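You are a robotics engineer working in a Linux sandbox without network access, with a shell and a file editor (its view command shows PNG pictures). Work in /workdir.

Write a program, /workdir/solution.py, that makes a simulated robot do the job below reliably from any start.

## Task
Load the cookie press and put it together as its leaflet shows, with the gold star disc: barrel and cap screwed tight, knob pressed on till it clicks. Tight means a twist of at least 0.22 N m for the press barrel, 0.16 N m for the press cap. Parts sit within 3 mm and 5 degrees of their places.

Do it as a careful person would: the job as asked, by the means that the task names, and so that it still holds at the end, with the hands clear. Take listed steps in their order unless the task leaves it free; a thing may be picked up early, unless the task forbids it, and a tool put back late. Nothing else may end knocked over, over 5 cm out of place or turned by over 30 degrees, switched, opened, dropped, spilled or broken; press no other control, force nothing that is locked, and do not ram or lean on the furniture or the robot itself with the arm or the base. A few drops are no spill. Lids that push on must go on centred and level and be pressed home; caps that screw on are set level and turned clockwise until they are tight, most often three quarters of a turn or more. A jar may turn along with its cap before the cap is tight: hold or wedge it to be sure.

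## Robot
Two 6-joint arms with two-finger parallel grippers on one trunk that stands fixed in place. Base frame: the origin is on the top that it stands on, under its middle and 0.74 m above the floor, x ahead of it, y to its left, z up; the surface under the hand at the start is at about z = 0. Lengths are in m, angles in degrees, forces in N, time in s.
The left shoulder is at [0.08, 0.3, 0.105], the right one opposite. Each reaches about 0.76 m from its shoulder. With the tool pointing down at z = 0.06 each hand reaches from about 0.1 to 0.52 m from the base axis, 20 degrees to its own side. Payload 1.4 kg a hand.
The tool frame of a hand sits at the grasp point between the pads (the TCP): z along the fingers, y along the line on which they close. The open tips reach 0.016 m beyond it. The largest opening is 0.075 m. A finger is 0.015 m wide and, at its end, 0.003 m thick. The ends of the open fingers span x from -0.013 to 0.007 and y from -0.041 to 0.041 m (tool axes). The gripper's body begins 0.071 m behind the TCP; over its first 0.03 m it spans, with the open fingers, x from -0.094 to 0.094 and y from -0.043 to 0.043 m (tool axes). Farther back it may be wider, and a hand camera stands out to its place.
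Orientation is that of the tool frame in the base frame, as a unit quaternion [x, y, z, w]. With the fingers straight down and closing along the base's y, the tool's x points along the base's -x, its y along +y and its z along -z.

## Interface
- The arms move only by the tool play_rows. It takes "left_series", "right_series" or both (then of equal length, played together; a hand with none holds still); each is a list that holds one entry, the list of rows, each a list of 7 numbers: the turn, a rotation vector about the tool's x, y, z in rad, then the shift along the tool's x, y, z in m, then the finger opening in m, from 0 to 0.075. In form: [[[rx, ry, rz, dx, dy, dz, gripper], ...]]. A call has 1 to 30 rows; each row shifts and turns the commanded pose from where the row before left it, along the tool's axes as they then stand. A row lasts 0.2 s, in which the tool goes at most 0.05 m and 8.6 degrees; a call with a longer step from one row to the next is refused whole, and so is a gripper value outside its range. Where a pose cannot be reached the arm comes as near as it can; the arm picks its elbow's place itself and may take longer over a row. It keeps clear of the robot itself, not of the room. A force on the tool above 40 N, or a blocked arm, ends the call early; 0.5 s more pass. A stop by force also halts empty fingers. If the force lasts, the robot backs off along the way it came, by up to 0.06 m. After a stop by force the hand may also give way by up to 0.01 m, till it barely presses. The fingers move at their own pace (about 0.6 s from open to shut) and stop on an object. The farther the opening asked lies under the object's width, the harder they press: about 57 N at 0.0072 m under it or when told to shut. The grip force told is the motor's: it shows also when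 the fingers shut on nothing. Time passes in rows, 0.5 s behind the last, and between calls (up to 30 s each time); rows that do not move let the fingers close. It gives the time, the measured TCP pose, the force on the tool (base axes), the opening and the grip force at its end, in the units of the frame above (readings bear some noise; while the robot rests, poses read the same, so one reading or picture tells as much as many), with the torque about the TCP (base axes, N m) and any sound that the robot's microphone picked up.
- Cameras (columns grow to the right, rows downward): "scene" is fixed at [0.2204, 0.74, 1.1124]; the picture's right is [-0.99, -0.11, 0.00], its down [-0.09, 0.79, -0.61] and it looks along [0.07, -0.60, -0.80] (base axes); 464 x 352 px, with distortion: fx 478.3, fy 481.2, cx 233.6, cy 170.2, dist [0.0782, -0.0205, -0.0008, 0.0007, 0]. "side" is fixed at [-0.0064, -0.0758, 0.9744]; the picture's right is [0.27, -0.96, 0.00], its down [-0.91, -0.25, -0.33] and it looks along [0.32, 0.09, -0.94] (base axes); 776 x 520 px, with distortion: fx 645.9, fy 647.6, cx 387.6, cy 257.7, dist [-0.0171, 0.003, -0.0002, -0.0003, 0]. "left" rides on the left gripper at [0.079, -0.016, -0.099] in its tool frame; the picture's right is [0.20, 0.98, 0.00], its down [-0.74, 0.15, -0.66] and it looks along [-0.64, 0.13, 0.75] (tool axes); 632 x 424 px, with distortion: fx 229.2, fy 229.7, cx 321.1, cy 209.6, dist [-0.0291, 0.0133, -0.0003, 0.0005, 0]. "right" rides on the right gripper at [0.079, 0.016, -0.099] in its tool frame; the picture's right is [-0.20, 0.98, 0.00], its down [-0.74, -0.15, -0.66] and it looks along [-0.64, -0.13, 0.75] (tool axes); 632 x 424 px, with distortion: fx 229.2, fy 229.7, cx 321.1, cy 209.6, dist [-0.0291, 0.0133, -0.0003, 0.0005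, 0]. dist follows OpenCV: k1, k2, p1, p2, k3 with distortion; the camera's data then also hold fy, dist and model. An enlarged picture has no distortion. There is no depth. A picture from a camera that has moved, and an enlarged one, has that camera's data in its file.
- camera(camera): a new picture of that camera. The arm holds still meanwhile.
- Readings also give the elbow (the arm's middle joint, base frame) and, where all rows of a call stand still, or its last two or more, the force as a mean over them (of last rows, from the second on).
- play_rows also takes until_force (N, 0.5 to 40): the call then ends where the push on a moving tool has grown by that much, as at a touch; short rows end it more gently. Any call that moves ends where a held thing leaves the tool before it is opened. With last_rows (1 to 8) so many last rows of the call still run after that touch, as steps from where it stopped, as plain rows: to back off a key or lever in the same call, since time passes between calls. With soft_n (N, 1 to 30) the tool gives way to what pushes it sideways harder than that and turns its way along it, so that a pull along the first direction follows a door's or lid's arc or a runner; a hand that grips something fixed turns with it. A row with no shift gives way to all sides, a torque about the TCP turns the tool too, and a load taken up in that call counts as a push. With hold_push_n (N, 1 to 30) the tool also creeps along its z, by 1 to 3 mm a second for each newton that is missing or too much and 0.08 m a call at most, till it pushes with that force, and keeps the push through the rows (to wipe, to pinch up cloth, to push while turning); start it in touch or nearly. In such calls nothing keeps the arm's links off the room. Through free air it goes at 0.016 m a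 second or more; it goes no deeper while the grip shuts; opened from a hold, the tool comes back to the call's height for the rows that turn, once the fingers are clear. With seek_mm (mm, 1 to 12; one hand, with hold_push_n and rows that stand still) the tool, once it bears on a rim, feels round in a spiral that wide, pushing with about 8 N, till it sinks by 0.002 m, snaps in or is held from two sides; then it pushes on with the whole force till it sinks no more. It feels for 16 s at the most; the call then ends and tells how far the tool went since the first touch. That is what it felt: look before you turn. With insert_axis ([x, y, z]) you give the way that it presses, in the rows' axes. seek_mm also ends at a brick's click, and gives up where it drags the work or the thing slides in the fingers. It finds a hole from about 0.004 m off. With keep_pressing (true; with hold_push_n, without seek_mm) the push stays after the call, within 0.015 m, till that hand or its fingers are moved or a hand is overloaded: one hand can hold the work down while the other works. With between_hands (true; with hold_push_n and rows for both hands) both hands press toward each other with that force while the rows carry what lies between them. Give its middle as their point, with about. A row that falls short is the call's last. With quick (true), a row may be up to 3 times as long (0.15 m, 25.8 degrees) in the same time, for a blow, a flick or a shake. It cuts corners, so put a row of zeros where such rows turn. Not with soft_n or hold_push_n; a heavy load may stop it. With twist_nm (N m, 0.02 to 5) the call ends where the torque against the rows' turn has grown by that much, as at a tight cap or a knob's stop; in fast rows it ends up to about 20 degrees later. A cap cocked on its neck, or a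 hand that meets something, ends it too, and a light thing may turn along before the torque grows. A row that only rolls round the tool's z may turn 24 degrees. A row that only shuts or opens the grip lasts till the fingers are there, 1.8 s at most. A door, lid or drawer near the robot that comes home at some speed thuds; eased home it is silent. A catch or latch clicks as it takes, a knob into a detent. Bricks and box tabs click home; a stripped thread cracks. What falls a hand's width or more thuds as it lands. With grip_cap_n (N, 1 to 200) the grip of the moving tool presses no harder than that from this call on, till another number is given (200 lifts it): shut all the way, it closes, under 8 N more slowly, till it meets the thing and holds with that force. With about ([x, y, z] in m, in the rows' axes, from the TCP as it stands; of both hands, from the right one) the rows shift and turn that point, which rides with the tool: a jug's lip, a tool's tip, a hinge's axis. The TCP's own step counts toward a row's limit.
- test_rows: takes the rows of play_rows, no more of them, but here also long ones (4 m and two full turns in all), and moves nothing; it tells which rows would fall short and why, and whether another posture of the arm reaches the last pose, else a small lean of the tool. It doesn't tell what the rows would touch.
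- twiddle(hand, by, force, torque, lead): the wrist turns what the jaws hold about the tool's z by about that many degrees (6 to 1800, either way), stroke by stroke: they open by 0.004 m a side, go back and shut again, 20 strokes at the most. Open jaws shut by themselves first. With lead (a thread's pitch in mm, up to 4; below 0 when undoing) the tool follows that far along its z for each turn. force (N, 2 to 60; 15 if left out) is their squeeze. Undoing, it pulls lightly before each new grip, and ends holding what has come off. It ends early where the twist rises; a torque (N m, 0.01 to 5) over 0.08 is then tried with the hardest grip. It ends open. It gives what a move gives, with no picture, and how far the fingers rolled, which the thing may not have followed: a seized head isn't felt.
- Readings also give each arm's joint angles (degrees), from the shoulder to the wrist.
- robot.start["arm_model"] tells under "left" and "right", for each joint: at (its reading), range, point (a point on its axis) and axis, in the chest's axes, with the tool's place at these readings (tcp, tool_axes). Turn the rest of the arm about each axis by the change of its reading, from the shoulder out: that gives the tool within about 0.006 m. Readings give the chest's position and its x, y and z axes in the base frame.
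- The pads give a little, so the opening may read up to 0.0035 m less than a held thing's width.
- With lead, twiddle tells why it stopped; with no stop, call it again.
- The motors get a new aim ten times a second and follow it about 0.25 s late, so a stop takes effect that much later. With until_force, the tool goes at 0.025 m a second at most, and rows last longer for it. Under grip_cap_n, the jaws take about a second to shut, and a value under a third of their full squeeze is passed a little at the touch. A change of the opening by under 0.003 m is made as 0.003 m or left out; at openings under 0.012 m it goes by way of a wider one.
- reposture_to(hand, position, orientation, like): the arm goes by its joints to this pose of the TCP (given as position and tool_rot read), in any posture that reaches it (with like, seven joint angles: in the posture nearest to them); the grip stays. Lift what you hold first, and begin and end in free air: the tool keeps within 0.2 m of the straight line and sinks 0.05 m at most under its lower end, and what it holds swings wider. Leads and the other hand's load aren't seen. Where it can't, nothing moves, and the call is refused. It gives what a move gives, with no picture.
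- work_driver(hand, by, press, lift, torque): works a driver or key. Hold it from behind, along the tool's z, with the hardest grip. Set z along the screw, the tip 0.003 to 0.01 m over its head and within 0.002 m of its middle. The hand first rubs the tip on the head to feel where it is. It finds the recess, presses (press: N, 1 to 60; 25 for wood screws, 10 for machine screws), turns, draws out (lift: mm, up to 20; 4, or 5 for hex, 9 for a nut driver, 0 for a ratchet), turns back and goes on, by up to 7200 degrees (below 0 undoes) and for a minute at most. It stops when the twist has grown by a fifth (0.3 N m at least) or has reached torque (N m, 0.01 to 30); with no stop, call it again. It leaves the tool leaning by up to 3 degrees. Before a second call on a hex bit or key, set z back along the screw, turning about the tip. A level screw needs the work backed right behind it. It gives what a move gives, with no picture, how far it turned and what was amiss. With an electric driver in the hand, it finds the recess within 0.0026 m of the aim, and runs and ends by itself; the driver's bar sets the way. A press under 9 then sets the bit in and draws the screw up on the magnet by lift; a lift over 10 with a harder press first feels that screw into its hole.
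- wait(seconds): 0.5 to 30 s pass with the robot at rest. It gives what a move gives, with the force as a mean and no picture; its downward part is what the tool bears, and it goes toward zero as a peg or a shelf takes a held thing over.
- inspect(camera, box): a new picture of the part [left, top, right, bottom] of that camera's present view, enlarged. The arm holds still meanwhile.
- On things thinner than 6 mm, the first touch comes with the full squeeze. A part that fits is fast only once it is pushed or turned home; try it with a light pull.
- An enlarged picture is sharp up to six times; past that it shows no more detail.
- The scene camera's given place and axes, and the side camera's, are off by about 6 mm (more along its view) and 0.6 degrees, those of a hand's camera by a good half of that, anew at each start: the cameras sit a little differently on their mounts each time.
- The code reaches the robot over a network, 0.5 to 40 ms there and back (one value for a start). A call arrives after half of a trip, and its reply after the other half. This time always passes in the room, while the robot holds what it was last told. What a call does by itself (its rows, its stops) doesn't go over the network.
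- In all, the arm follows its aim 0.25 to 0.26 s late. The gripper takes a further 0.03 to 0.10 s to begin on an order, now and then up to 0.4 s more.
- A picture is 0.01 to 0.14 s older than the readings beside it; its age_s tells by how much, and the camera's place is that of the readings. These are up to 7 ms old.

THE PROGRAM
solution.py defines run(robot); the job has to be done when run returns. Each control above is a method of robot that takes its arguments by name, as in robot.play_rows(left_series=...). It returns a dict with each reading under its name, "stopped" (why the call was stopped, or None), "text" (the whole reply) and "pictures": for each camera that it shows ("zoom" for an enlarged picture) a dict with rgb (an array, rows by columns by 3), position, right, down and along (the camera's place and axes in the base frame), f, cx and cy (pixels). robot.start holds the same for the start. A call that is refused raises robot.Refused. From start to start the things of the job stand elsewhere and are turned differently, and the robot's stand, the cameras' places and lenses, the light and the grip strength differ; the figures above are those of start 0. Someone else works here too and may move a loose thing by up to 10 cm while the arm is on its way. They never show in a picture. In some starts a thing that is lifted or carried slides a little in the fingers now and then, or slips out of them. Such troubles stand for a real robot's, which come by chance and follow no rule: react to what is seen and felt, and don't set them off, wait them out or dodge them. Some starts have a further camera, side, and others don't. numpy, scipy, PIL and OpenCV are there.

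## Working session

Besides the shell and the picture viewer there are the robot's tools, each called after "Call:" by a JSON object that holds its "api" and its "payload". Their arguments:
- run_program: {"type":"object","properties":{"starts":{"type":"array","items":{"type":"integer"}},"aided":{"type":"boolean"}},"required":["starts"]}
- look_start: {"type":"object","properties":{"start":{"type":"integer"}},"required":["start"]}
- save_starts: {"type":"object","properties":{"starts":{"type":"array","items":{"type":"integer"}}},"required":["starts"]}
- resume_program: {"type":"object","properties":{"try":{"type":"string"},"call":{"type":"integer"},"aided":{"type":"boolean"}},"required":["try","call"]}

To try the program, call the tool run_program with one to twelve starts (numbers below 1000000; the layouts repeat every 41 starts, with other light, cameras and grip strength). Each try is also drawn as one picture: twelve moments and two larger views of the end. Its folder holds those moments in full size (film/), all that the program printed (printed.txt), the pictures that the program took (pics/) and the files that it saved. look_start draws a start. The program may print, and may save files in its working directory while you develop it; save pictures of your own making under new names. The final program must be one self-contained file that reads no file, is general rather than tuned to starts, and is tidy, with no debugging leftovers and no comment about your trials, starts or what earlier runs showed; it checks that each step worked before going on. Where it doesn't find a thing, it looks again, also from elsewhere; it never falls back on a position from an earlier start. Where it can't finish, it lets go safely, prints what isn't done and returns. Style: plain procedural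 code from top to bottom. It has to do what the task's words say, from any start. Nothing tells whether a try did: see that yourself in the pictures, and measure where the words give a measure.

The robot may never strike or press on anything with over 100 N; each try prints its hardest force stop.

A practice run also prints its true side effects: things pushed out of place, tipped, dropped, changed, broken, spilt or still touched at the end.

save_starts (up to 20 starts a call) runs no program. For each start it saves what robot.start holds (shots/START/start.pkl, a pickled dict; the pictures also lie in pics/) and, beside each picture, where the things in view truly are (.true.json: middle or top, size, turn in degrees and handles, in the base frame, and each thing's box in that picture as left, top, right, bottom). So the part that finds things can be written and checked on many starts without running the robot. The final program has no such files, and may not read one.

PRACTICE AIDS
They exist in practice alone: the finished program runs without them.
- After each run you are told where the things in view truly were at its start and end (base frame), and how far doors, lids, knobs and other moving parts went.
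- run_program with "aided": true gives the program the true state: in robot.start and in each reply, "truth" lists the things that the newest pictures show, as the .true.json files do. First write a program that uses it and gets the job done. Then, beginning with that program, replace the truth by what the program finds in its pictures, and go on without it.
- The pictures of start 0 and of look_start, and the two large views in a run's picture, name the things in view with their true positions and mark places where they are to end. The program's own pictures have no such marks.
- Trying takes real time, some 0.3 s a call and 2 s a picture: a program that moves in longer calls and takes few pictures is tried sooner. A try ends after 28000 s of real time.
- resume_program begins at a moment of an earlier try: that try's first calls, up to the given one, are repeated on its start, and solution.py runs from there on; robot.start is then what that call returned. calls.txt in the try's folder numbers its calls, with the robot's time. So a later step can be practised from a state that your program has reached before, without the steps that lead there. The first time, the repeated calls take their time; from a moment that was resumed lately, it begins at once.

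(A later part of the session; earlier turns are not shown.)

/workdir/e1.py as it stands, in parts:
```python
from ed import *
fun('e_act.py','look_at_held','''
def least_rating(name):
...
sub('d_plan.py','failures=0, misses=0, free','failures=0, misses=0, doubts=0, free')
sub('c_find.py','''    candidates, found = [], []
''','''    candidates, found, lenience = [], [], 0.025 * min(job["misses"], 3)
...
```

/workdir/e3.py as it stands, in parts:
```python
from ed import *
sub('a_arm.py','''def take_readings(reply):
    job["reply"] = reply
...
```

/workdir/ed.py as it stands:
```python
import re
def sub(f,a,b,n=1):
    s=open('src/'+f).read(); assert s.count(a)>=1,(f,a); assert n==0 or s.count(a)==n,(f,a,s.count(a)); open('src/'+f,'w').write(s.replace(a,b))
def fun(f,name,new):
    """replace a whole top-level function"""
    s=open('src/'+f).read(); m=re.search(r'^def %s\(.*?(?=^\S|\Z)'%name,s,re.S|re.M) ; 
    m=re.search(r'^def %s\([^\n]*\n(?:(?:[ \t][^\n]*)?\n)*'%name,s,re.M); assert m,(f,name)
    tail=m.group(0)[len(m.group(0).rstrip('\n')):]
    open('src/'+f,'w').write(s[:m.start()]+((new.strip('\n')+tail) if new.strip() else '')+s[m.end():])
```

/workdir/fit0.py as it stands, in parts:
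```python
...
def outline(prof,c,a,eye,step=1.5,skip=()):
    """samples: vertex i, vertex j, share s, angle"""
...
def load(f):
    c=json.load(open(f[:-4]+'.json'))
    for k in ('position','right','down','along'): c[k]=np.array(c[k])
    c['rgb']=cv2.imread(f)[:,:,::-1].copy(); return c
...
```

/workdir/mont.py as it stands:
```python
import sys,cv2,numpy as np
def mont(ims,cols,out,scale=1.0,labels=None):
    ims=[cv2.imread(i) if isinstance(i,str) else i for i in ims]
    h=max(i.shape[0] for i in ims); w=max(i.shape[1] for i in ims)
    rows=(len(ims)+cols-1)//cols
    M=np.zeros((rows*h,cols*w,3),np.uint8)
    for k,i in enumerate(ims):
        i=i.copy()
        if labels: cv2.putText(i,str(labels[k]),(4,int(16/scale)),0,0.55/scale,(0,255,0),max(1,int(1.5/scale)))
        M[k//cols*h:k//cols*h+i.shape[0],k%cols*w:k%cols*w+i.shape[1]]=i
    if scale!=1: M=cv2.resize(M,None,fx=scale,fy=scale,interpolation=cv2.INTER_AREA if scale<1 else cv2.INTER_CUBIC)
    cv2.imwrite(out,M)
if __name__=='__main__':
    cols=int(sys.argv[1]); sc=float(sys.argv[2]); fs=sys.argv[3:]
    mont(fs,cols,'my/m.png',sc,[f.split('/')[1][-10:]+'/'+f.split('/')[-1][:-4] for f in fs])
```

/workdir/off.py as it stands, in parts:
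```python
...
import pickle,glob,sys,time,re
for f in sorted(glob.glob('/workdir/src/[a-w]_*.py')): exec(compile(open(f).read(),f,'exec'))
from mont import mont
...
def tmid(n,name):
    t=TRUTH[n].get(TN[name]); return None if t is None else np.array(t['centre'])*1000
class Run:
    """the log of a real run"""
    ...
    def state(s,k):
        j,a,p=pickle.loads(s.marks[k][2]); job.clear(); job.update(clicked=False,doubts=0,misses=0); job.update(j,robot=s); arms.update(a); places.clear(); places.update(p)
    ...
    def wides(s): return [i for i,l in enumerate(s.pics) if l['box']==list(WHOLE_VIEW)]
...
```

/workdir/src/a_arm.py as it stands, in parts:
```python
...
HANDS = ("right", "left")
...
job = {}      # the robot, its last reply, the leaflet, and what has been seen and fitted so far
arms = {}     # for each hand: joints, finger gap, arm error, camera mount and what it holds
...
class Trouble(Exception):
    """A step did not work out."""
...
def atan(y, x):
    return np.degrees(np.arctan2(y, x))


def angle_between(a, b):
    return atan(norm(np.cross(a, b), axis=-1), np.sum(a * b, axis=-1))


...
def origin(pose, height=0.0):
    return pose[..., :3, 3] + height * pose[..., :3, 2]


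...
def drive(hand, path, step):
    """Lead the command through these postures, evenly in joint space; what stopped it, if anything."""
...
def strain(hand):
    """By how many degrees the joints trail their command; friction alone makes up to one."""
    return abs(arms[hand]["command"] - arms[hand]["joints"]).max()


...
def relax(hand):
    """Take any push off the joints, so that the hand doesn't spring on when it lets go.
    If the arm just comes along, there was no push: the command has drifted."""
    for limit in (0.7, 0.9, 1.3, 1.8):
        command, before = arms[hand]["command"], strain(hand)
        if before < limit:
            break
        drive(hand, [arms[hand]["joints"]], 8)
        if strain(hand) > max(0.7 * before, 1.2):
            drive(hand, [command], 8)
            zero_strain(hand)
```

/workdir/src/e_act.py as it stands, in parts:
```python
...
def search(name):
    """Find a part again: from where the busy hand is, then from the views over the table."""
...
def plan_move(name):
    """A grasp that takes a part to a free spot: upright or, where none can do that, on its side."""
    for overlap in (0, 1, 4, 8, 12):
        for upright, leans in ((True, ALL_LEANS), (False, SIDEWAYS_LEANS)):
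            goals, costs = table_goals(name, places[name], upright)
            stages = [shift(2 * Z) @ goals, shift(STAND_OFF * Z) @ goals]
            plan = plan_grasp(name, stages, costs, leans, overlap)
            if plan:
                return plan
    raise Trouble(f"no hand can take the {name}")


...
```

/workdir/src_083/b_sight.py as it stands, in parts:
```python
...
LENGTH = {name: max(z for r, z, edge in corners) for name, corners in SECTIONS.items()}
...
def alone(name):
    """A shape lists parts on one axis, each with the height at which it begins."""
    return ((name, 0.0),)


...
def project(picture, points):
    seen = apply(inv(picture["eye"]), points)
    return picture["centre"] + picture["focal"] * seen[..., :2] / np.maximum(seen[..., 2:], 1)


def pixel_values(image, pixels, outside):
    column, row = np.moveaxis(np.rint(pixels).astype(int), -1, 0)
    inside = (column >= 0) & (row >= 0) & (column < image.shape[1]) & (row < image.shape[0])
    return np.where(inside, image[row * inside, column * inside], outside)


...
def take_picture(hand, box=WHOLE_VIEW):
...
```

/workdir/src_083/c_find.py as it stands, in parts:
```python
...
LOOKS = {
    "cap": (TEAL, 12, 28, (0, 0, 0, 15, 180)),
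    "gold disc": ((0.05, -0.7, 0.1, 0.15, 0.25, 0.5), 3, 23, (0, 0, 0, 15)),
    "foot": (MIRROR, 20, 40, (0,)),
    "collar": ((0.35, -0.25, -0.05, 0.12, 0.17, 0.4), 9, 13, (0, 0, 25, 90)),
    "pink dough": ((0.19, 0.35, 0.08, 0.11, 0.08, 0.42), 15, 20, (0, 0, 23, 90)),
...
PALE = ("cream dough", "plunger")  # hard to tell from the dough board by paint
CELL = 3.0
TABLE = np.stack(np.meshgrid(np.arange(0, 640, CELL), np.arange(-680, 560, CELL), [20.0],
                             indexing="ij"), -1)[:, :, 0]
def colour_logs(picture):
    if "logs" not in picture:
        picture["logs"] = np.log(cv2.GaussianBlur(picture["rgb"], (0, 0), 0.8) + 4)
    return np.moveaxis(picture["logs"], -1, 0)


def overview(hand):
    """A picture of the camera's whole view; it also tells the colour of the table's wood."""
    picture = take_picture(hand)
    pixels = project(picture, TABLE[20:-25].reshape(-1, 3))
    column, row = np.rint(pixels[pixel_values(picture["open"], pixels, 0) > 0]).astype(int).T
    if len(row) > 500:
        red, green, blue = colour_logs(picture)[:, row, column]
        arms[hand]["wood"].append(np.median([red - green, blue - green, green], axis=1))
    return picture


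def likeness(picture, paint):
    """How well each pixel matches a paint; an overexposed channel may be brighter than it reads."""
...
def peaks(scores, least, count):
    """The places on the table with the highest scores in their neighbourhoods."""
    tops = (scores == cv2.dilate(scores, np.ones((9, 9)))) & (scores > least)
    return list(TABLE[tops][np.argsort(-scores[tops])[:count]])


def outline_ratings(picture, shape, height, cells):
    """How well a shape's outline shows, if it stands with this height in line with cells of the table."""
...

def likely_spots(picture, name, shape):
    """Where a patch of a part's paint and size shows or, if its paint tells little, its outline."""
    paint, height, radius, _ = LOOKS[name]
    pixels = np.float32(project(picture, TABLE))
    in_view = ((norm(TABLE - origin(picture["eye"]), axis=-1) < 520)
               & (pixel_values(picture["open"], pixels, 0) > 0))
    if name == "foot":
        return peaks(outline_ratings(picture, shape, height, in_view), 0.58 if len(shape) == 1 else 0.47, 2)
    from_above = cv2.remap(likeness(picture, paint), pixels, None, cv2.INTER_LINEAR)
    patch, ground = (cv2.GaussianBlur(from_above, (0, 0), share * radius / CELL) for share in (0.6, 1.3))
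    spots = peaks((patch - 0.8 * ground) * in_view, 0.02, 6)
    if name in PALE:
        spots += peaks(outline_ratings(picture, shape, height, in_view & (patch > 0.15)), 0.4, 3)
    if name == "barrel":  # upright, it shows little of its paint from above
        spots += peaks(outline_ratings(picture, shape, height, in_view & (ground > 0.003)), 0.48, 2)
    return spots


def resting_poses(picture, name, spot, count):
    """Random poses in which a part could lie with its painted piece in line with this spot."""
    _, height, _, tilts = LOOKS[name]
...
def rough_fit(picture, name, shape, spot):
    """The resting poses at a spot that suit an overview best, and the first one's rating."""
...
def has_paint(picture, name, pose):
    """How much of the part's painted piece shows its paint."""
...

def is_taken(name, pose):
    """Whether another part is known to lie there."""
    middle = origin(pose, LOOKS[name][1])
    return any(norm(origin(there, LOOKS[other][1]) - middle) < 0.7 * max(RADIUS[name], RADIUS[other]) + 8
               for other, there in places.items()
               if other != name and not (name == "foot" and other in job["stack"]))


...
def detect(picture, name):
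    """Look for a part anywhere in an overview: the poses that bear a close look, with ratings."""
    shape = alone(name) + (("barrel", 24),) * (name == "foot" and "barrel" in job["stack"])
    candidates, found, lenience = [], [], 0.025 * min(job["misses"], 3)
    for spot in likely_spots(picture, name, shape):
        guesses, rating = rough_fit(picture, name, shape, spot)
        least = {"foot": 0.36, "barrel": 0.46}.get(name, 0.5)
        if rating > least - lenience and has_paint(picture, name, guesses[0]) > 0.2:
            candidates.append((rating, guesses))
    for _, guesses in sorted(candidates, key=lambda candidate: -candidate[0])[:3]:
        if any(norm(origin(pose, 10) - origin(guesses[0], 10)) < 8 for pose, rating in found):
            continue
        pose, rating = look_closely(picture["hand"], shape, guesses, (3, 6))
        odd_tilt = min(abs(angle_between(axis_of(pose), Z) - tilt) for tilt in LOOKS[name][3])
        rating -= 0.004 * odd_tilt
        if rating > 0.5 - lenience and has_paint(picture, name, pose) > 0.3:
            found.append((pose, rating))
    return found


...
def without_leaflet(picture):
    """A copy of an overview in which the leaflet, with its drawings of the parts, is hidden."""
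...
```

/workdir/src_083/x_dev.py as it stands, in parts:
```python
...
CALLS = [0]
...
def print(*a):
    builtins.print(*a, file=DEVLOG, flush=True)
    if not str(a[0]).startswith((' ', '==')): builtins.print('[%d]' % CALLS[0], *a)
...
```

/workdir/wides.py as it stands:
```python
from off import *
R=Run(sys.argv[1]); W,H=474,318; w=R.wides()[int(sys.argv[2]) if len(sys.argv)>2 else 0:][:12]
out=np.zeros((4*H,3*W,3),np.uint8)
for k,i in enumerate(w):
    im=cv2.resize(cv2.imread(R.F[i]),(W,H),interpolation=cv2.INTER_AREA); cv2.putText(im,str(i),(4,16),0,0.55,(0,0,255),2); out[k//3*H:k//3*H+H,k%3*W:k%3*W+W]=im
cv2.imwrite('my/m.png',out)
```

```bash
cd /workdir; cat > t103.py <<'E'
from off import *
rows=[]
for f in glob.glob('shots/*/start.pkl'):
    n=int(f.split('/')[1])
    if n<100: continue
    s=pickle.load(open(f,'rb')); row=[n,n%41]
    for h in HANDS:
        p=s['pictures'][h]; E=np.eye(4); E[:3,:3]=np.c_[p['right'],p['down'],p['along']]; E[:3,3]=1000*np.array(p['position'])
        rgb=np.float32(p['rgb'])[:150]; L=np.log(cv2.GaussianBlur(rgb,(0,0),0.8)+4).reshape(-1,3)
        noise=np.median(abs(rgb[...,2]-cv2.GaussianBlur(rgb[...,2],(0,0),1.5)))
        row+=[np.median(L[:,0]-L[:,1]),np.median(L[:,2]-L[:,1]),np.median(L[:,1]),(L[:,0]>np.log(252)).mean(),noise]
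    rows.append(row)
A=np.array(rows); np.set_printoptions(precision=2,suppress=True,linewidth=200)
print('level pct',np.percentile(np.r_[A[:,4],A[:,9]],[0,5,25,50,75,95,100]))
for name,key in (('right bright',-A[:,4]),('left bright',-A[:,9]),('right dark',A[:,4]),('left dark',A[:,9])):
    print(name); print(A[np.argsort(key)[:6 if 'bright' in name else 3]])
print('noisy'); print(A[np.argsort(-np.maximum(A[:,6]/np.exp(A[:,4]/2),A[:,11]/np.exp(A[:,9]/2)))[:3]])
E
python3 t103.py
```

```text
level pct [4.45 4.61 4.81 4.9  5.   5.15 5.45]
right bright
[[135.    12.     0.16  -0.31   5.33   0.54   1.05   0.23  -0.31   5.09   0.09   1.55]
 [291.     4.     0.17  -0.35   5.23   0.     0.5    0.16  -0.34   5.1    0.02   1.05]
 [225.    20.     0.23  -0.4    5.22   0.3    1.36   0.21  -0.41   4.95   0.09   1.02]
 [256.    10.     0.22  -0.36   5.22   0.07   1.07   0.23  -0.38   4.86   0.     0.59]
 [272.    26.     0.15  -0.29   5.16   0.     0.87   0.16  -0.3    5.01   0.     0.71]
 [271.    25.     0.19  -0.28   5.16   0.     1.49   0.17  -0.3    4.99   0.02   1.5 ]]
left bright
[[297.    10.     0.24  -0.35   5.07   0.07   1.52   0.1   -0.33   5.45   0.92   1.28]
 [246.     0.     0.21  -0.32   4.83   0.     0.53   0.22  -0.34   5.2    0.05   0.62]
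 [209.     4.     0.22  -0.35   5.09   0.     1.05   0.22  -0.37   5.16   0.14   1.56]
 [207.     2.     0.23  -0.36   4.97   0.     0.68   0.22  -0.32   5.15   0.     1.03]
 [266.    20.     0.23  -0.39   4.9    0.19   0.73   0.22  -0.39   5.12   0.33   0.54]
 [284.    38.     0.23  -0.36   4.9    0.     1.     0.25  -0.38   5.1    0.01   0.99]]
right dark
[[235.    30.     0.25  -0.39   4.57   0.     1.14   0.19  -0.34   4.68   0.     0.98]
 [265.    19.     0.28  -0.35   4.59   0.     0.77   0.26  -0.34   4.9    0.     0.84]
 [219.    14.     0.24  -0.4    4.6    0.     0.67   0.29  -0.41   4.62   0.     1.14]]
left dark
[[221.    16.     0.19  -0.4    4.75   0.     1.33   0.24  -0.4    4.45   0.     0.6 ]
 [240.    35.     0.23  -0.34   4.96   0.     0.57   0.31  -0.38   4.46   0.     0.5 ]
 [288.     1.     0.25  -0.38   4.86   0.     0.57   0.21  -0.33   4.48   0.     0.54]]
noisy
[[245.    40.     0.21  -0.35   4.71   0.     1.14   0.21  -0.34   4.7    0.     1.57]
 [293.     6.     0.21  -0.32   4.93   0.     1.4    0.27  -0.35   4.73   0.     1.56]
 [217.    12.     0.2   -0.33   4.61   0.     1.47   0.17  -0.33   5.02   0.02   0.65]]
```

Call:
{"api": "run_program", "payload": {"starts": [297,225,266,221]}}

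```text
start 297: the program ran to its end; ended at 102 s after 117 calls; force stops 0; side effects: none; picture: runs/095_start297/film.png
truly, at the start (base frame, m): cookie press foot middle [0.327, -0.054, 0.017], turned 180.0 degrees; gold star disc middle [0.357, 0.079, 0.02], turned -93.0 degrees; brown dough round middle [0.482, 0.192, 0.022], turned -109.0 degrees; cream dough round middle [0.378, 0.155, 0.022], turned -66.0 degrees; pink dough round middle [0.313, 0.221, 0.017], turned 119.0 degrees; press plunger middle [0.476, -0.395, 0.042], turned 12.0 degrees; orange stop collar middle [0.358, -0.314, 0.017], turned -23.0 degrees; press barrel middle [0.169, -0.303, 0.026], turned -156.0 degrees; press cap middle [0.35, -0.245, 0.018], turned -90.0 degrees; plunger knob middle [0.27, -0.165, 0.015], turned 0.0 degrees; press parts board middle [0.355, -0.28, 0.005], turned -90.0 degrees; dough board middle [0.359, 0.119, 0.009], turned -93.0 degrees; black cross disc middle [0.439, 0.075, 0.02], turned -93.0 degrees; silver sun disc middle [0.275, 0.083, 0.02], turned -93.0 degrees; cookie press leaflet middle [0.613, -0.118, 0.133], turned -87.0 degrees
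truly, at the end (base frame, m): cookie press foot middle [0.327, -0.054, 0.017], turned 180.0 degrees; gold star disc middle [0.357, 0.079, 0.02], turned -93.0 degrees; brown dough round middle [0.482, 0.192, 0.022], turned -109.0 degrees; cream dough round middle [0.378, 0.155, 0.022], turned -66.0 degrees; pink dough round middle [0.313, 0.221, 0.017], turned 119.0 degrees; press plunger middle [0.476, -0.395, 0.042], turned 12.0 degrees; orange stop collar middle [0.358, -0.314, 0.017], turned -23.0 degrees; press barrel middle [0.169, -0.303, 0.026], turned -156.0 degrees; press cap middle [0.35, -0.245, 0.018], turned -90.0 degrees; plunger knob middle [0.27, -0.165, 0.015], turned 0.0 degrees; press parts board middle [0.355, -0.28, 0.005], turned -90.0 degrees; dough board middle [0.359, 0.119, 0.009], turned -93.0 degrees; silver sun disc middle [0.275, 0.083, 0.02], turned -93.0 degrees; black cross disc middle [0.439, 0.075, 0.02], turned -93.0 degrees
missing [] [[0.20999999344348907, -0.3199999928474426, 5.03000020980835], [0.17000000178813934, -0.3100000023841858, 5.329999923706055]]

start 225: the program ran to its end; ended at 98 s after 122 calls; force stops 0; side effects: none; picture: runs/095_start225/film.png
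truly, at the start (base frame, m): cookie press foot middle [0.31, -0.094, 0.017], turned 7.0 degrees; gold star disc middle [0.359, 0.077, 0.02], turned -93.0 degrees; brown dough round middle [0.17, 0.145, 0.012], turned -92.0 degrees; cream dough round middle [0.363, 0.157, 0.022], turned -93.0 degrees; pink dough round middle [0.391, 0.256, 0.012], turned -78.0 degrees; press plunger middle [0.482, -0.384, 0.042], turned -112.0 degrees; orange stop collar middle [0.328, -0.314, 0.017], turned 77.0 degrees; press barrel middle [0.427, -0.183, 0.032], turned 75.0 degrees; press cap middle [0.337, -0.247, 0.018], turned -89.0 degrees; plunger knob middle [0.233, -0.232, 0.025], turned -44.0 degrees; press parts board middle [0.342, -0.281, 0.005], turned -89.0 degrees; dough board middle [0.361, 0.117, 0.009], turned -93.0 degrees; black cross disc middle [0.441, 0.073, 0.02], turned -93.0 degrees; silver sun disc middle [0.277, 0.081, 0.02], turned -93.0 degrees; cookie press leaflet middle [0.61, -0.056, 0.133], turned -90.0 degrees
truly, at the end (base frame, m): cookie press foot middle [0.31, -0.094, 0.017], turned 7.0 degrees; gold star disc middle [0.359, 0.077, 0.02], turned -93.0 degrees; brown dough round middle [0.17, 0.145, 0.012], turned -92.0 degrees; cream dough round middle [0.363, 0.157, 0.022], turned -93.0 degrees; pink dough round middle [0.391, 0.256, 0.012], turned -78.0 degrees; press plunger middle [0.482, -0.384, 0.042], turned -112.0 degrees; orange stop collar middle [0.328, -0.314, 0.017], turned 77.0 degrees; press barrel middle [0.427, -0.183, 0.032], turned 75.0 degrees; press cap middle [0.337, -0.247, 0.018], turned -89.0 degrees; plunger knob middle [0.233, -0.232, 0.025], turned -44.0 degrees; press parts board middle [0.342, -0.281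, 0.005], turned -89.0 degrees; dough board middle [0.361, 0.117, 0.009], turned -93.0 degrees; silver sun disc middle [0.277, 0.081, 0.02], turned -93.0 degrees; black cross disc middle [0.441, 0.073, 0.02], turned -93.0 degrees
missing [] [[0.2199999988079071, -0.3799999952316284, 5.079999923706055], [0.20000000298023224, -0.4000000059604645, 4.849999904632568]]

start 266: the program ran to its end; ended at 104 s after 128 calls; force stops 0; side effects: none; picture: runs/095_start266/film.png
truly, at the start (base frame, m): cookie press foot middle [0.31, -0.094, 0.017], turned 7.0 degrees; gold star disc middle [0.359, 0.077, 0.02], turned -93.0 degrees; brown dough round middle [0.17, 0.145, 0.012], turned -92.0 degrees; cream dough round middle [0.363, 0.157, 0.022], turned -93.0 degrees; pink dough round middle [0.391, 0.256, 0.012], turned -78.0 degrees; press plunger middle [0.482, -0.384, 0.042], turned -112.0 degrees; orange stop collar middle [0.328, -0.314, 0.017], turned 77.0 degrees; press barrel middle [0.427, -0.183, 0.032], turned 75.0 degrees; press cap middle [0.337, -0.247, 0.018], turned -89.0 degrees; plunger knob middle [0.233, -0.232, 0.025], turned -44.0 degrees; press parts board middle [0.342, -0.281, 0.005], turned -89.0 degrees; dough board middle [0.361, 0.117, 0.009], turned -93.0 degrees; black cross disc middle [0.441, 0.073, 0.02], turned -93.0 degrees; silver sun disc middle [0.277, 0.081, 0.02], turned -93.0 degrees; cookie press leaflet middle [0.61, -0.056, 0.133], turned -90.0 degrees
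truly, at the end (base frame, m): cookie press foot middle [0.31, -0.094, 0.017], turned 7.0 degrees; gold star disc middle [0.359, 0.077, 0.02], turned -93.0 degrees; brown dough round middle [0.17, 0.145, 0.012], turned -92.0 degrees; cream dough round middle [0.363, 0.157, 0.022], turned -93.0 degrees; pink dough round middle [0.391, 0.256, 0.012], turned -78.0 degrees; press plunger middle [0.482, -0.384, 0.042], turned -112.0 degrees; orange stop collar middle [0.328, -0.314, 0.017], turned 77.0 degrees; press barrel middle [0.427, -0.183, 0.032], turned 75.0 degrees; press cap middle [0.337, -0.247, 0.018], turned -89.0 degrees; plunger knob middle [0.233, -0.232, 0.025], turned -44.0 degrees; press parts board middle [0.342, -0.281, 0.005], turned -89.0 degrees; dough board middle [0.361, 0.117, 0.009], turned -93.0 degrees; silver sun disc middle [0.277, 0.081, 0.02], turned -93.0 degrees; black cross disc middle [0.441, 0.073, 0.02], turned -93.0 degrees
missing [] [[0.20999999344348907, -0.3700000047683716, 4.989999771118164], [0.2199999988079071, -0.3700000047683716, 4.96999979019165]]

start 221: the program ran to its end; ended at 99 s after 123 calls; force stops 0; side effects: none; picture: runs/095_start221/film.png
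truly, at the start (base frame, m): cookie press foot middle [0.221, -0.041, 0.017], turned -68.0 degrees; gold star disc middle [0.255, 0.08, 0.02], turned -90.0 degrees; brown dough round middle [0.339, 0.177, 0.022], turned 160.0 degrees; cream dough round middle [0.255, 0.16, 0.022], turned -90.0 degrees; pink dough round middle [0.294, -0.147, 0.012], turned -125.0 degrees; press plunger middle [0.404, -0.293, 0.045], turned 29.0 degrees; orange stop collar middle [0.25, -0.33, 0.017], turned -90.0 degrees; press barrel middle [0.403, -0.204, 0.026], turned 4.0 degrees; press cap middle [0.25, -0.245, 0.018], turned -90.0 degrees; plunger knob middle [0.134, -0.357, 0.025], turned -111.0 degrees; press parts board middle [0.255, -0.28, 0.005], turned -90.0 degrees; black cross disc middle [0.337, 0.08, 0.02], turned -90.0 degrees; cookie press leaflet middle [0.527, -0.08, 0.133], turned -90.0 degrees; dough board middle [0.255, 0.12, 0.009], turned -90.0 degrees; silver sun disc middle [0.173, 0.08, 0.02], turned -90.0 degrees
truly, at the end (base frame, m): cookie press foot middle [0.221, -0.041, 0.017], turned -68.0 degrees; gold star disc middle [0.255, 0.08, 0.02], turned -90.0 degrees; brown dough round middle [0.339, 0.177, 0.022], turned 160.0 degrees; cream dough round middle [0.255, 0.16, 0.022], turned -90.0 degrees; pink dough round middle [0.294, -0.147, 0.012], turned -125.0 degrees; press plunger middle [0.404, -0.293, 0.045], turned 29.0 degrees; orange stop collar middle [0.25, -0.33, 0.017], turned -90.0 degrees; press barrel middle [0.403, -0.204, 0.026], turned 4.0 degrees; press cap middle [0.25, -0.245, 0.018], turned -90.0 degrees; plunger knob middle [0.134, -0.357, 0.025], turned -111.0 degrees; press parts board middle [0.255, -0.28, 0.005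], turned -90.0 degrees; dough board middle [0.255, 0.12, 0.009], turned -90.0 degrees; black cross disc middle [0.337, 0.08, 0.02], turned -90.0 degrees; silver sun disc middle [0.173, 0.08, 0.02], turned -90.0 degrees; cookie press leaflet middle [0.527, -0.08, 0.133], turned -90.0 degrees
missing ['cream dough'] [[0.18000000715255737, -0.36000001430511475, 4.78000020980835], [0.23000000417232513, -0.38999998569488525, 4.699999809265137]]
```

```bash
cd /workdir && python3 wides.py 090_start297
```

```text
Traceback (most recent call last):
  File "/workdir/wides.py", line 2, in <module>
    R=Run(sys.argv[1]); W,H=474,318; w=R.wides()[int(sys.argv[2]) if len(sys.argv)>2 else 0:][:12]
  File "/workdir/off.py", line 52, in __init__
    s.d=glob.glob(f'/workdir/runs/{d}/')[0]; L=pickle.load(open(s.d+'log.pkl','rb')); s.pics,s.plays,s.marks=L['pics'],L['plays'],L['marks']; s.F=sorted(glob.glob(s.d+'pics/*zoom.png'),key=lambda f:int(os.path.basename(f).split('_')[0])); s.F=s.F[len(s.F)-len(s.pics):]; s.n=int(re.findall(r'start(\d+)',s.d)[0])%41
        ~~~~~~~~~~~~~~~~~~~~~~~~~~~~~~~~^^^
IndexError: list index out of range
```

View /workdir/my/m.png

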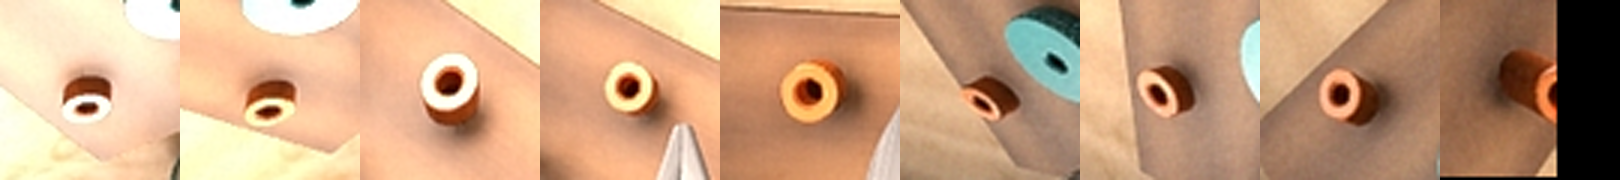

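```bash
cd /workdir && cat > t104.py <<'E'
# candidate-stage benchmark on survey pictures: in how many views does each part get to a close look (true / false)
from off import *
import collections
misses=int(sys.argv[1])
def look_closely(hand, shape, guesses, spread):
    SEEN.append(guesses[0]); return guesses[0], 0.0
for d in sys.argv[2:]:
    R=Run(d); R.state(0); job['misses']=misses
    for h in HANDS: arms[h]['wood']=[]
    pics=[R.pic(i) for i in R.wides()[:12]]
    good=collections.defaultdict(lambda:[0,0,0]); t0=time.process_time()
    for pic in pics:
        p=without_leaflet(pic)
        for name in LOOKS:
            SEEN=[]; detect(p,name); t=tmid(R.n,name); eye=origin(p['eye']); good[name]
            ok=[angle_between(origin(g,LENGTH[name]/2)-eye,t-eye)<atan(9+LENGTH[name]/10,norm(t-eye)) for g in SEEN]
            good[name][pic['hand']=='left']+=any(o and has_paint(p,name,g)>0.3 for o,g in zip(ok,SEEN)); good[name][2]+=len(ok)-sum(ok)
    print(d[9:],' '.join('%s %d+%d(%d)'%(n[:6],*v) for n,v in good.items()),'%.0fs'%(time.process_time()-t0),np.median(arms['right']['wood'],axis=0),np.median(arms['left']['wood'],axis=0),flush=True)
E
(python3 t104.py 0 089_start135 095_start297 > o0.txt &  python3 t104.py 0 095_start225 095_start266 095_start221 > o1.txt; wait); cat o0.txt o1.txt
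python3 - <<'E'
from ed import *
fun('c_find.py','overview','''
def overview(hand):
    """A picture of the camera's whole view; it also tells the colour of the table's wood."""
    picture = take_picture(hand)
    pixels = project(picture, TABLE[20:-25].reshape(-1, 3))
    column, row = np.rint(pixels[pixel_values(picture["open"], pixels, 0) > 0]).astype(int).T
    red, green, blue = colour_logs(picture)[:, row, column]
    if (red < CLIPPED).sum() > 500:
        arms[hand]["wood"].append([np.median((red - green)[red < CLIPPED]),
                                   np.median((blue - green)[green < CLIPPED]), np.median(green)])
    return picture
''')
sub('c_find.py','np.log(252)','CLIPPED',2)
sub('c_find.py','CELL = 3.0\n','CLIPPED = np.log(252)              # a colour channel that reads more than this is overexposed\nCELL = 3.0\n')
fun('c_find.py','likely_spots','''
def likely_spots(picture, name, shape):
    """Where a patch of a part's paint and size shows or, if its paint tells little, its outline."""
    paint, height, radius, _ = LOOKS[name]
    pixels = np.float32(project(picture, TABLE))
    in_view = ((norm(TABLE - origin(picture["eye"]), axis=-1) < 520)
               & (pixel_values(picture["open"], pixels, 0) > 0))
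    if name == "foot":
        return peaks(outline_ratings(picture, shape, height, in_view), 0.58 if len(shape) == 1 else 0.47, 2)
    from_above = cv2.remap(likeness(picture, paint), pixels, None, cv2.INTER_LINEAR)
    patch, ground = (cv2.GaussianBlur(from_above, (0, 0), share * radius / CELL) for share in (0.6, 1.3))
    spots = peaks((patch - 0.8 * ground) * in_view, 0.02, 6)
    if name in PALE:
        spots += peaks(outline_ratings(picture, shape, height, in_view & (patch > 0.15)), 0.4, 3)
    if name == "barrel":  # upright, it shows little of its paint from above
        spots += peaks(outline_ratings(picture, shape, height, in_view & (ground > 0.003)), 0.48, 2)
    elif name == "collar" or job["misses"]:  # glare may wash the paint out
        spots += peaks(outline_ratings(picture, shape, height, in_view), 0.52, 3)
    return spots
''')
E
(python3 t104.py 0 089_start135 095_start297 > o0.txt &  python3 t104.py 0 095_start225 095_start266 095_start221 > o1.txt; wait); echo; cat o0.txt o1.txt
(python3 t104.py 1 089_start135 > o0.txt &  python3 t104.py 1 095_start221 > o1.txt; wait); echo; cat o0.txt o1.txt
```

```text
135 cap 0+0(0) gold d 0+0(0) foot 0+0(0) collar 0+0(0) pink d 0+0(0) brown  0+0(0) cream  0+0(0) barrel 0+0(0) knob 0+0(0) plunge 0+0(0) black  0+0(0) silver 0+0(0) 27s [ 0.05 -0.24  5.49] [ 0.22 -0.29  5.08]
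297 cap 0+0(0) gold d 0+0(0) foot 0+0(0) collar 0+0(0) pink d 0+0(0) brown  0+0(0) cream  0+0(0) barrel 0+0(0) knob 0+0(0) plunge 0+0(0) black  0+0(0) silver 0+0(0) 32s [ 0.21 -0.32  5.03] [ 0.17 -0.31  5.33]
225 cap 0+0(0) gold d 0+0(0) foot 0+0(0) collar 0+0(0) pink d 0+0(0) brown  0+0(0) cream  0+0(0) barrel 0+0(0) knob 0+0(0) plunge 0+0(0) black  0+0(0) silver 0+0(0) 36s [ 0.22 -0.38  5.08] [ 0.2  -0.4   4.87]
266 cap 0+0(0) gold d 0+0(0) foot 0+0(0) collar 0+0(0) pink d 0+0(0) brown  0+0(0) cream  0+0(0) barrel 0+0(0) knob 0+0(0) plunge 0+0(0) black  0+0(0) silver 0+0(0) 32s [ 0.21 -0.37  4.99] [ 0.22 -0.37  4.97]
221 cap 0+0(0) gold d 0+0(0) foot 0+0(0) collar 0+0(0) pink d 0+0(0) brown  0+0(0) cream  0+0(0) barrel 0+0(0) knob 0+0(0) plunge 0+0(0) black  0+0(0) silver 0+0(0) 31s [ 0.18 -0.36  4.77] [ 0.23 -0.39  4.69]

135 cap 0+0(0) gold d 0+0(0) foot 0+0(0) collar 0+0(0) pink d 0+0(0) brown  0+0(0) cream  0+0(0) barrel 0+0(0) knob 0+0(0) plunge 0+0(0) black  0+0(0) silver 0+0(0) 41s [ 0.28 -0.32  5.49] [ 0.24 -0.29  5.08]
297 cap 0+0(0) gold d 0+0(0) foot 0+0(0) collar 0+0(0) pink d 0+0(0) brown  0+0(0) cream  0+0(0) barrel 0+0(0) knob 0+0(0) plunge 0+0(0) black  0+0(0) silver 0+0(0) 37s [ 0.21 -0.32  5.03] [ 0.27 -0.32  5.33]
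225 cap 0+0(0) gold d 0+0(0) foot 0+0(0) collar 0+0(0) pink d 0+0(0) brown  0+0(0) cream  0+0(0) barrel 0+0(0) knob 0+0(0) plunge 0+0(0) black  0+0(0) silver 0+0(0) 40s [ 0.24 -0.38  5.08] [ 0.2  -0.4   4.87]
266 cap 0+0(0) gold d 0+0(0) foot 0+0(0) collar 0+0(0) pink d 0+0(0) brown  0+0(0) cream  0+0(0) barrel 0+0(0) knob 0+0(0) plunge 0+0(0) black  0+0(0) silver 0+0(0) 34s [ 0.21 -0.37  4.99] [ 0.25 -0.38  4.97]
221 cap 0+0(0) gold d 0+0(0) foot 0+0(0) collar 0+0(0) pink d 0+0(0) brown  0+0(0) cream  0+0(0) barrel 0+0(0) knob 0+0(0) plunge 0+0(0) black  0+0(0) silver 0+0(0) 31s [ 0.18 -0.36  4.77] [ 0.23 -0.39  4.69]

135 cap 0+0(0) gold d 0+0(0) foot 0+0(0) collar 0+0(0) pink d 0+0(0) brown  0+0(0) cream  0+0(0) barrel 0+0(0) knob 0+0(0) plunge 0+0(0) black  0+0(0) silver 0+0(0) 67s [ 0.28 -0.32  5.49] [ 0.24 -0.29  5.08]
221 cap 0+0(0) gold d 0+0(0) foot 0+0(0) collar 0+0(0) pink d 0+0(0) brown  0+0(0) cream  0+0(0) barrel 0+0(0) knob 0+0(0) plunge 0+0(0) black  0+0(0) silver 0+0(0) 61s [ 0.18 -0.36  4.77] [ 0.23 -0.39  4.69]
```

```bash
cd /workdir && sed -i "s#glob.glob('/workdir/src/\[a-w\]_\*.py')#glob.glob('/workdir/%s/[a-w]_*.py'%os.environ.get('SRC','src'))#" off.py && grep -c "environ.get('SRC'" off.py && sed -i 's/^for d in sys.argv\[2:\]:/import off; off.look_closely=look_closely\nfor d in sys.argv[2:]:/' t104.py
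A="089_start135 095_start297 095_start225 095_start266 095_start221"
(SRC=src_083 python3 t104.py 0 $A > o0.txt &  python3 t104.py 0 $A > o1.txt; wait); paste -d'\n' o0.txt o1.txt | cut -c1-200
A="089_start135 095_start221"
(SRC=src_083 python3 t104.py 1 $A > o0.txt &  python3 t104.py 1 $A > o1.txt; wait); echo; paste -d'\n' o0.txt o1.txt | cut -c1-200
```

```text
1
135 cap 1+4(0) gold d 1+2(0) foot 2+4(0) collar 0+0(0) pink d 3+3(3) brown  0+1(2) cream  1+3(9) barrel 0+0(2) knob 2+2(2) plunge 0+2(3) black  0+3(4) silver 0+1(7) 19s [ 0.05 -0.24  5.49] [ 0.22 -0.2
135 cap 1+3(0) gold d 2+2(0) foot 2+4(0) collar 1+0(1) pink d 2+3(4) brown  0+0(0) cream  1+3(10) barrel 3+0(6) knob 3+2(6) plunge 4+2(3) black  2+3(9) silver 0+1(9) 26s [ 0.28 -0.32  5.49] [ 0.24 -0.
297 cap 2+3(0) gold d 2+1(0) foot 2+3(0) collar 3+0(0) pink d 4+3(4) brown  2+4(0) cream  4+3(4) barrel 3+0(0) knob 2+3(6) plunge 4+0(0) black  5+1(7) silver 1+0(13) 19s [ 0.21 -0.32  5.03] [ 0.17 -0.
297 cap 2+3(0) gold d 2+1(0) foot 2+3(0) collar 3+1(1) pink d 4+3(3) brown  2+4(0) cream  4+3(6) barrel 3+1(1) knob 2+3(4) plunge 4+1(2) black  5+2(8) silver 1+0(12) 23s [ 0.21 -0.32  5.03] [ 0.27 -0.
225 cap 3+3(0) gold d 2+2(0) foot 1+3(0) collar 2+0(0) pink d 2+5(4) brown  3+3(1) cream  4+3(4) barrel 3+4(0) knob 3+3(6) plunge 4+1(2) black  3+1(10) silver 2+0(12) 20s [ 0.22 -0.38  5.08] [ 0.2  -0
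225 cap 3+3(0) gold d 2+2(0) foot 1+3(0) collar 4+2(1) pink d 2+5(6) brown  3+3(0) cream  4+4(4) barrel 3+4(0) knob 3+3(4) plunge 4+1(3) black  3+1(10) silver 2+0(10) 23s [ 0.24 -0.38  5.08] [ 0.2  -0
266 cap 3+3(0) gold d 4+2(0) foot 1+2(1) collar 0+0(2) pink d 2+4(0) brown  3+0(1) cream  2+2(4) barrel 2+4(1) knob 3+3(3) plunge 4+1(8) black  5+2(5) silver 1+0(11) 20s [ 0.21 -0.37  4.99] [ 0.22 -0.
266 cap 3+3(0) gold d 4+2(0) foot 1+2(1) collar 2+1(2) pink d 2+4(0) brown  3+3(1) cream  2+2(3) barrel 3+4(1) knob 3+3(2) plunge 4+1(2) black  5+2(4) silver 1+0(10) 23s [ 0.21 -0.37  4.99] [ 0.25 -0.
221 cap 3+3(0) gold d 3+2(0) foot 3+3(0) collar 2+1(2) pink d 2+4(0) brown  4+3(0) cream  0+0(1) barrel 3+3(0) knob 4+0(1) plunge 4+2(8) black  3+2(9) silver 3+3(14) 20s [ 0.18 -0.36  4.77] [ 0.23 -0.
221 cap 3+3(0) gold d 3+2(0) foot 3+3(0) collar 4+1(0) pink d 2+4(0) brown  4+3(0) cream  0+0(2) barrel 3+3(0) knob 3+0(1) plunge 5+2(9) black  3+2(10) silver 3+3(13) 23s [ 0.18 -0.36  4.77] [ 0.23 -0

135 cap 1+4(5) gold d 1+3(1) foot 2+4(0) collar 0+0(0) pink d 3+3(5) brown  0+2(2) cream  2+3(16) barrel 0+1(17) knob 3+2(16) plunge 0+2(5) black  0+3(11) silver 0+2(11) 26s [ 0.05 -0.24  5.49] [ 0.22
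135 cap 3+4(11) gold d 2+3(3) foot 2+4(0) collar 2+2(1) pink d 3+3(9) brown  2+3(3) cream  1+3(16) barrel 3+1(19) knob 3+2(16) plunge 4+2(10) black  4+2(20) silver 0+1(25) 48s [ 0.28 -0.32  5.49] [ 0.
221 cap 3+3(10) gold d 2+2(2) foot 3+3(0) collar 1+0(3) pink d 2+4(0) brown  4+3(0) cream  2+0(9) barrel 3+4(14) knob 4+0(20) plunge 5+2(13) black  4+3(12) silver 3+3(14) 24s [ 0.18 -0.36  4.77] [ 0.2
221 cap 3+3(9) gold d 2+1(2) foot 3+3(0) collar 4+2(3) pink d 2+4(0) brown  4+3(1) cream  2+0(6) barrel 3+4(11) knob 4+0(20) plunge 5+2(12) black  4+3(19) silver 3+2(21) 45s [ 0.18 -0.36  4.77] [ 0.23
```

```bash
cd /workdir && cat > t105.py <<'E'
from off import *
for d in sys.argv[1:]:
    R=Run(d); R.state(0)
    for h in HANDS: arms[h]['wood']=[]
    pics=[without_leaflet(R.pic(i)) for i in R.wides()[:12]]
    for name in ('collar','cap'):
        T,F=[],[]
        for p in pics:
            pixels = np.float32(project(p, TABLE)); eye=origin(p['eye']); t=tmid(R.n,name)
            in_view = ((norm(TABLE - eye, axis=-1) < 520) & (pixel_values(p["open"], pixels, 0) > 0))
            for s in peaks(outline_ratings(p, alone(name), LOOKS[name][1], in_view), 0.52, 3):
                g,r=rough_fit(p,name,alone(name),s)
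                ok=angle_between(origin(g[0],LENGTH[name]/2)-eye,t-eye)<atan(10,norm(t-eye))
                (T if ok else F).append('%.2f/%.2f'%(r,has_paint(p,name,g[0]))+('' if ok else '@%d,%d'%tuple(s[:2])))
        print(d[9:],name,'true',*sorted(T)[::-1],'| false',*sorted(F)[::-1][:5],flush=True)
E
(python3 t105.py 089_start135 095_start297 > o0.txt &  python3 t105.py 095_start225 095_start266 095_start221 > o1.txt; wait); cat o0.txt o1.txt; cat runs/08[12]*/dev.txt | grep "see collar" | awk '{print $3}' | sort -n | awk '{a[NR]=$1} END{print a[1],a[3],a[int(NR/4)],a[int(NR/2)],a[NR]}'
```

```text
135 collar true 0.85/0.25 0.84/0.17 0.82/0.10 0.80/0.08 0.79/0.88 0.78/0.01 | false 0.60/0.00@429,79 0.59/0.00@450,-233 0.58/0.00@450,-242 0.57/0.00@360,-128 0.56/0.02@273,70
135 cap true 0.88/0.68 0.87/0.35 0.87/0.29 0.83/0.93 0.81/0.28 | false 0.69/0.08@360,-125 0.68/0.12@360,-116 0.68/0.07@357,-107 0.67/0.11@357,-116 0.63/0.06@354,-119
297 collar true 0.83/0.43 0.83/0.02 0.81/0.45 0.80/0.21 0.79/0.42 | false 0.55/0.00@444,70 0.53/0.00@276,79 0.52/0.00@324,-59 0.50/0.00@438,64 0.49/0.00@327,-62
297 cap true 0.86/0.90 0.86/0.27 0.84/0.62 0.82/0.93 0.80/0.67 | false 0.69/0.10@336,-56 0.64/0.11@333,-62 0.63/0.15@336,-62 0.62/0.09@339,-47 0.59/0.06@438,76
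225 collar true 0.86/0.45 0.84/0.59 0.84/0.56 0.82/0.79 0.82/0.50 0.64/0.53 | false 0.63/0.00@441,64 0.61/0.00@432,-248 0.59/0.00@426,-239 0.58/0.00@465,-149 0.57/0.00@432,-152
225 cap true 0.87/0.71 0.87/0.49 0.86/0.42 0.83/0.61 0.83/0.51 | false 0.69/0.07@315,-104 0.68/0.09@318,-101 0.64/0.08@321,-110 0.62/0.16@273,79 0.56/0.01@438,70
266 collar true 0.85/0.04 0.84/0.40 0.84/0.12 0.83/0.35 0.82/0.25 0.79/0.44 | false 0.70/0.00@423,-227 0.64/0.00@417,-137 0.58/0.01@354,79 0.57/0.00@426,-242 0.57/0.00@426,-179
266 cap true 0.87/0.60 0.87/0.39 0.85/0.83 0.85/0.70 0.85/0.62 0.83/0.72 | false 0.69/0.10@318,-98 0.66/0.09@315,-104 0.66/0.08@315,-104 0.64/0.05@438,70 0.58/0.02@438,79
221 collar true 0.90/0.58 0.87/0.53 0.84/0.46 0.84/0.45 0.81/0.41 0.55/0.36 | false 0.59/0.00@393,-161 0.58/0.00@393,-152 0.57/0.00@396,-167 0.57/0.00@384,-296 0.56/0.00@384,-293
221 cap true 0.89/0.54 0.86/0.90 0.85/0.55 0.83/0.65 0.83/0.54 0.79/0.58 | false 0.70/0.07@228,-38 0.66/0.04@225,-47 0.65/0.07@222,-44 0.65/0.05@222,-38 0.64/0.08@225,-53
0.7 0.8 0.83 0.85 0.93
```

```bash
cd /workdir && python3 - <<'E'
from ed import *
sub('c_find.py','CLIPPED = np.log(252) ','GLOSSY = ("cap", "collar")         # glare may wash their paint out, but nothing else has their outline\nCLIPPED = np.log(252) ')
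sub('c_find.py','''    elif name == "collar" or job["misses"]:  # glare may wash the paint out
''','''    elif name in GLOSSY or job["misses"]:
''')
sub('c_find.py','''def is_taken(name, pose):''','''def is_unmistakable(name, rating):
    return name in GLOSSY and rating > 0.75


def is_taken(name, pose):''')
sub('c_find.py','''        if rating > least - lenience and has_paint(picture, name, guesses[0]) > 0.2:
''','''        if (rating > least - lenience and has_paint(picture, name, guesses[0]) > 0.2
                or is_unmistakable(name, rating)):
''')
sub('c_find.py','''        if rating > 0.5 - lenience and has_paint(picture, name, pose) > 0.3:
''','''        if rating > 0.5 - lenience and has_paint(picture, name, pose) > 0.3 or is_unmistakable(name, rating):
''')
sub('e_act.py','''    raise Trouble(f"no hand can take the {name}")''','''    search(name)  # something else may have been mistaken for it
    raise Trouble(f"no hand could take the {name} from where it was seen")''')
sub('a_arm.py','''            drive(hand, [command], 8)
''','''            print("  drift %.1f %.1f" % (before, strain(hand)), CALLS[0])  # DEV
            drive(hand, [command], 8)
''')
E
python3 t104.py 0 089_start135 095_start266 | cut -c1-100; sh mkfinal.sh; awk 'length>110' final.py; python3 lint.py | head -1; sh mk.sh; for s in 081_start118 082_start125; do grep -B6 -A2 "not in the fingers" runs/$s/dev.txt | cut -c1-170; echo; done
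```

```text
135 cap 1+4(1) gold d 2+2(0) foot 2+4(0) collar 1+0(2) pink d 2+3(3) brown  0+0(0) cream  2+3(9) bar
266 cap 3+3(0) gold d 4+2(0) foot 1+2(1) collar 2+1(2) pink d 2+4(1) brown  3+3(1) cream  2+2(4) bar
unused top: {'run'}
  lower 12.0 [ 1.13 -2.61 -7.  ] [-0.35 -1.79 -1.84 -0.16  0.01 -0.01] 0.0
  stood barrel 0.65 [162.18 -22.9   -1.27] [ 0.   -0.03  1.  ]
  plan barrel ('right', [67.0, -8.0, 119.0, 46.0, -3.0, -6.0], 24, 92) 3.0 0
  see barrel 0.69 [-0.59 -0.74 -1.9 ] 2.1
  see barrel 0.67 [-0.02 -0.5   0.05] 0.1
  [247] stopped in row 9 (right hand): the held thing left the tool; the commanded pose is now the measured one | stopped in row 9 (right hand): the held thing left the t
trouble: the barrel is not in the fingers
trouble: the barrel is not in the fingers
  press foot 0.63 [332.57 -73.31   1.07] [-0.28 -0.23]
  height barrel [332.92 -73.11   0.72] rest 0.71 0.34 [0. 0.] part 0.23 0.16 [ 0.5 -6.5]

  plan barrel ('right', [69.0, -7.0, 120.0, 35.0, -5.0, -6.0], 31, 92) 3.0 0
  see barrel 0.63 [-2.16 -0.91 -1.76] 2.8
  see barrel 0.63 [-0.28  0.01  0.33] 0.2
  held barrel 0.31 [54.17  0.91 86.59] [-0.57 -0.01 -0.82] was [46.26  0.24 86.02] gap 46.4
  held barrel 0.66 [ 59.74   0.25 105.43] [-0.5  -0.01 -0.87] was [46.26  0.24 86.02] gap 46.4
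  [257] stopped in row 10 (right hand): the held thing left the tool; the commanded pose is now the measured one | stops so far: 1, the hardest at 40 N / stopped in row 1
trouble: the barrel is not in the fingers
trouble: the barrel is not in the fingers
  press foot 0.66 [338.55  23.03   1.13] [ 0.26 -0.31]
  height barrel [338.77  23.05   1.26] rest 0.79 0.31 [0. 0.] part 0.22 0.13 [0.5 0. ]
```

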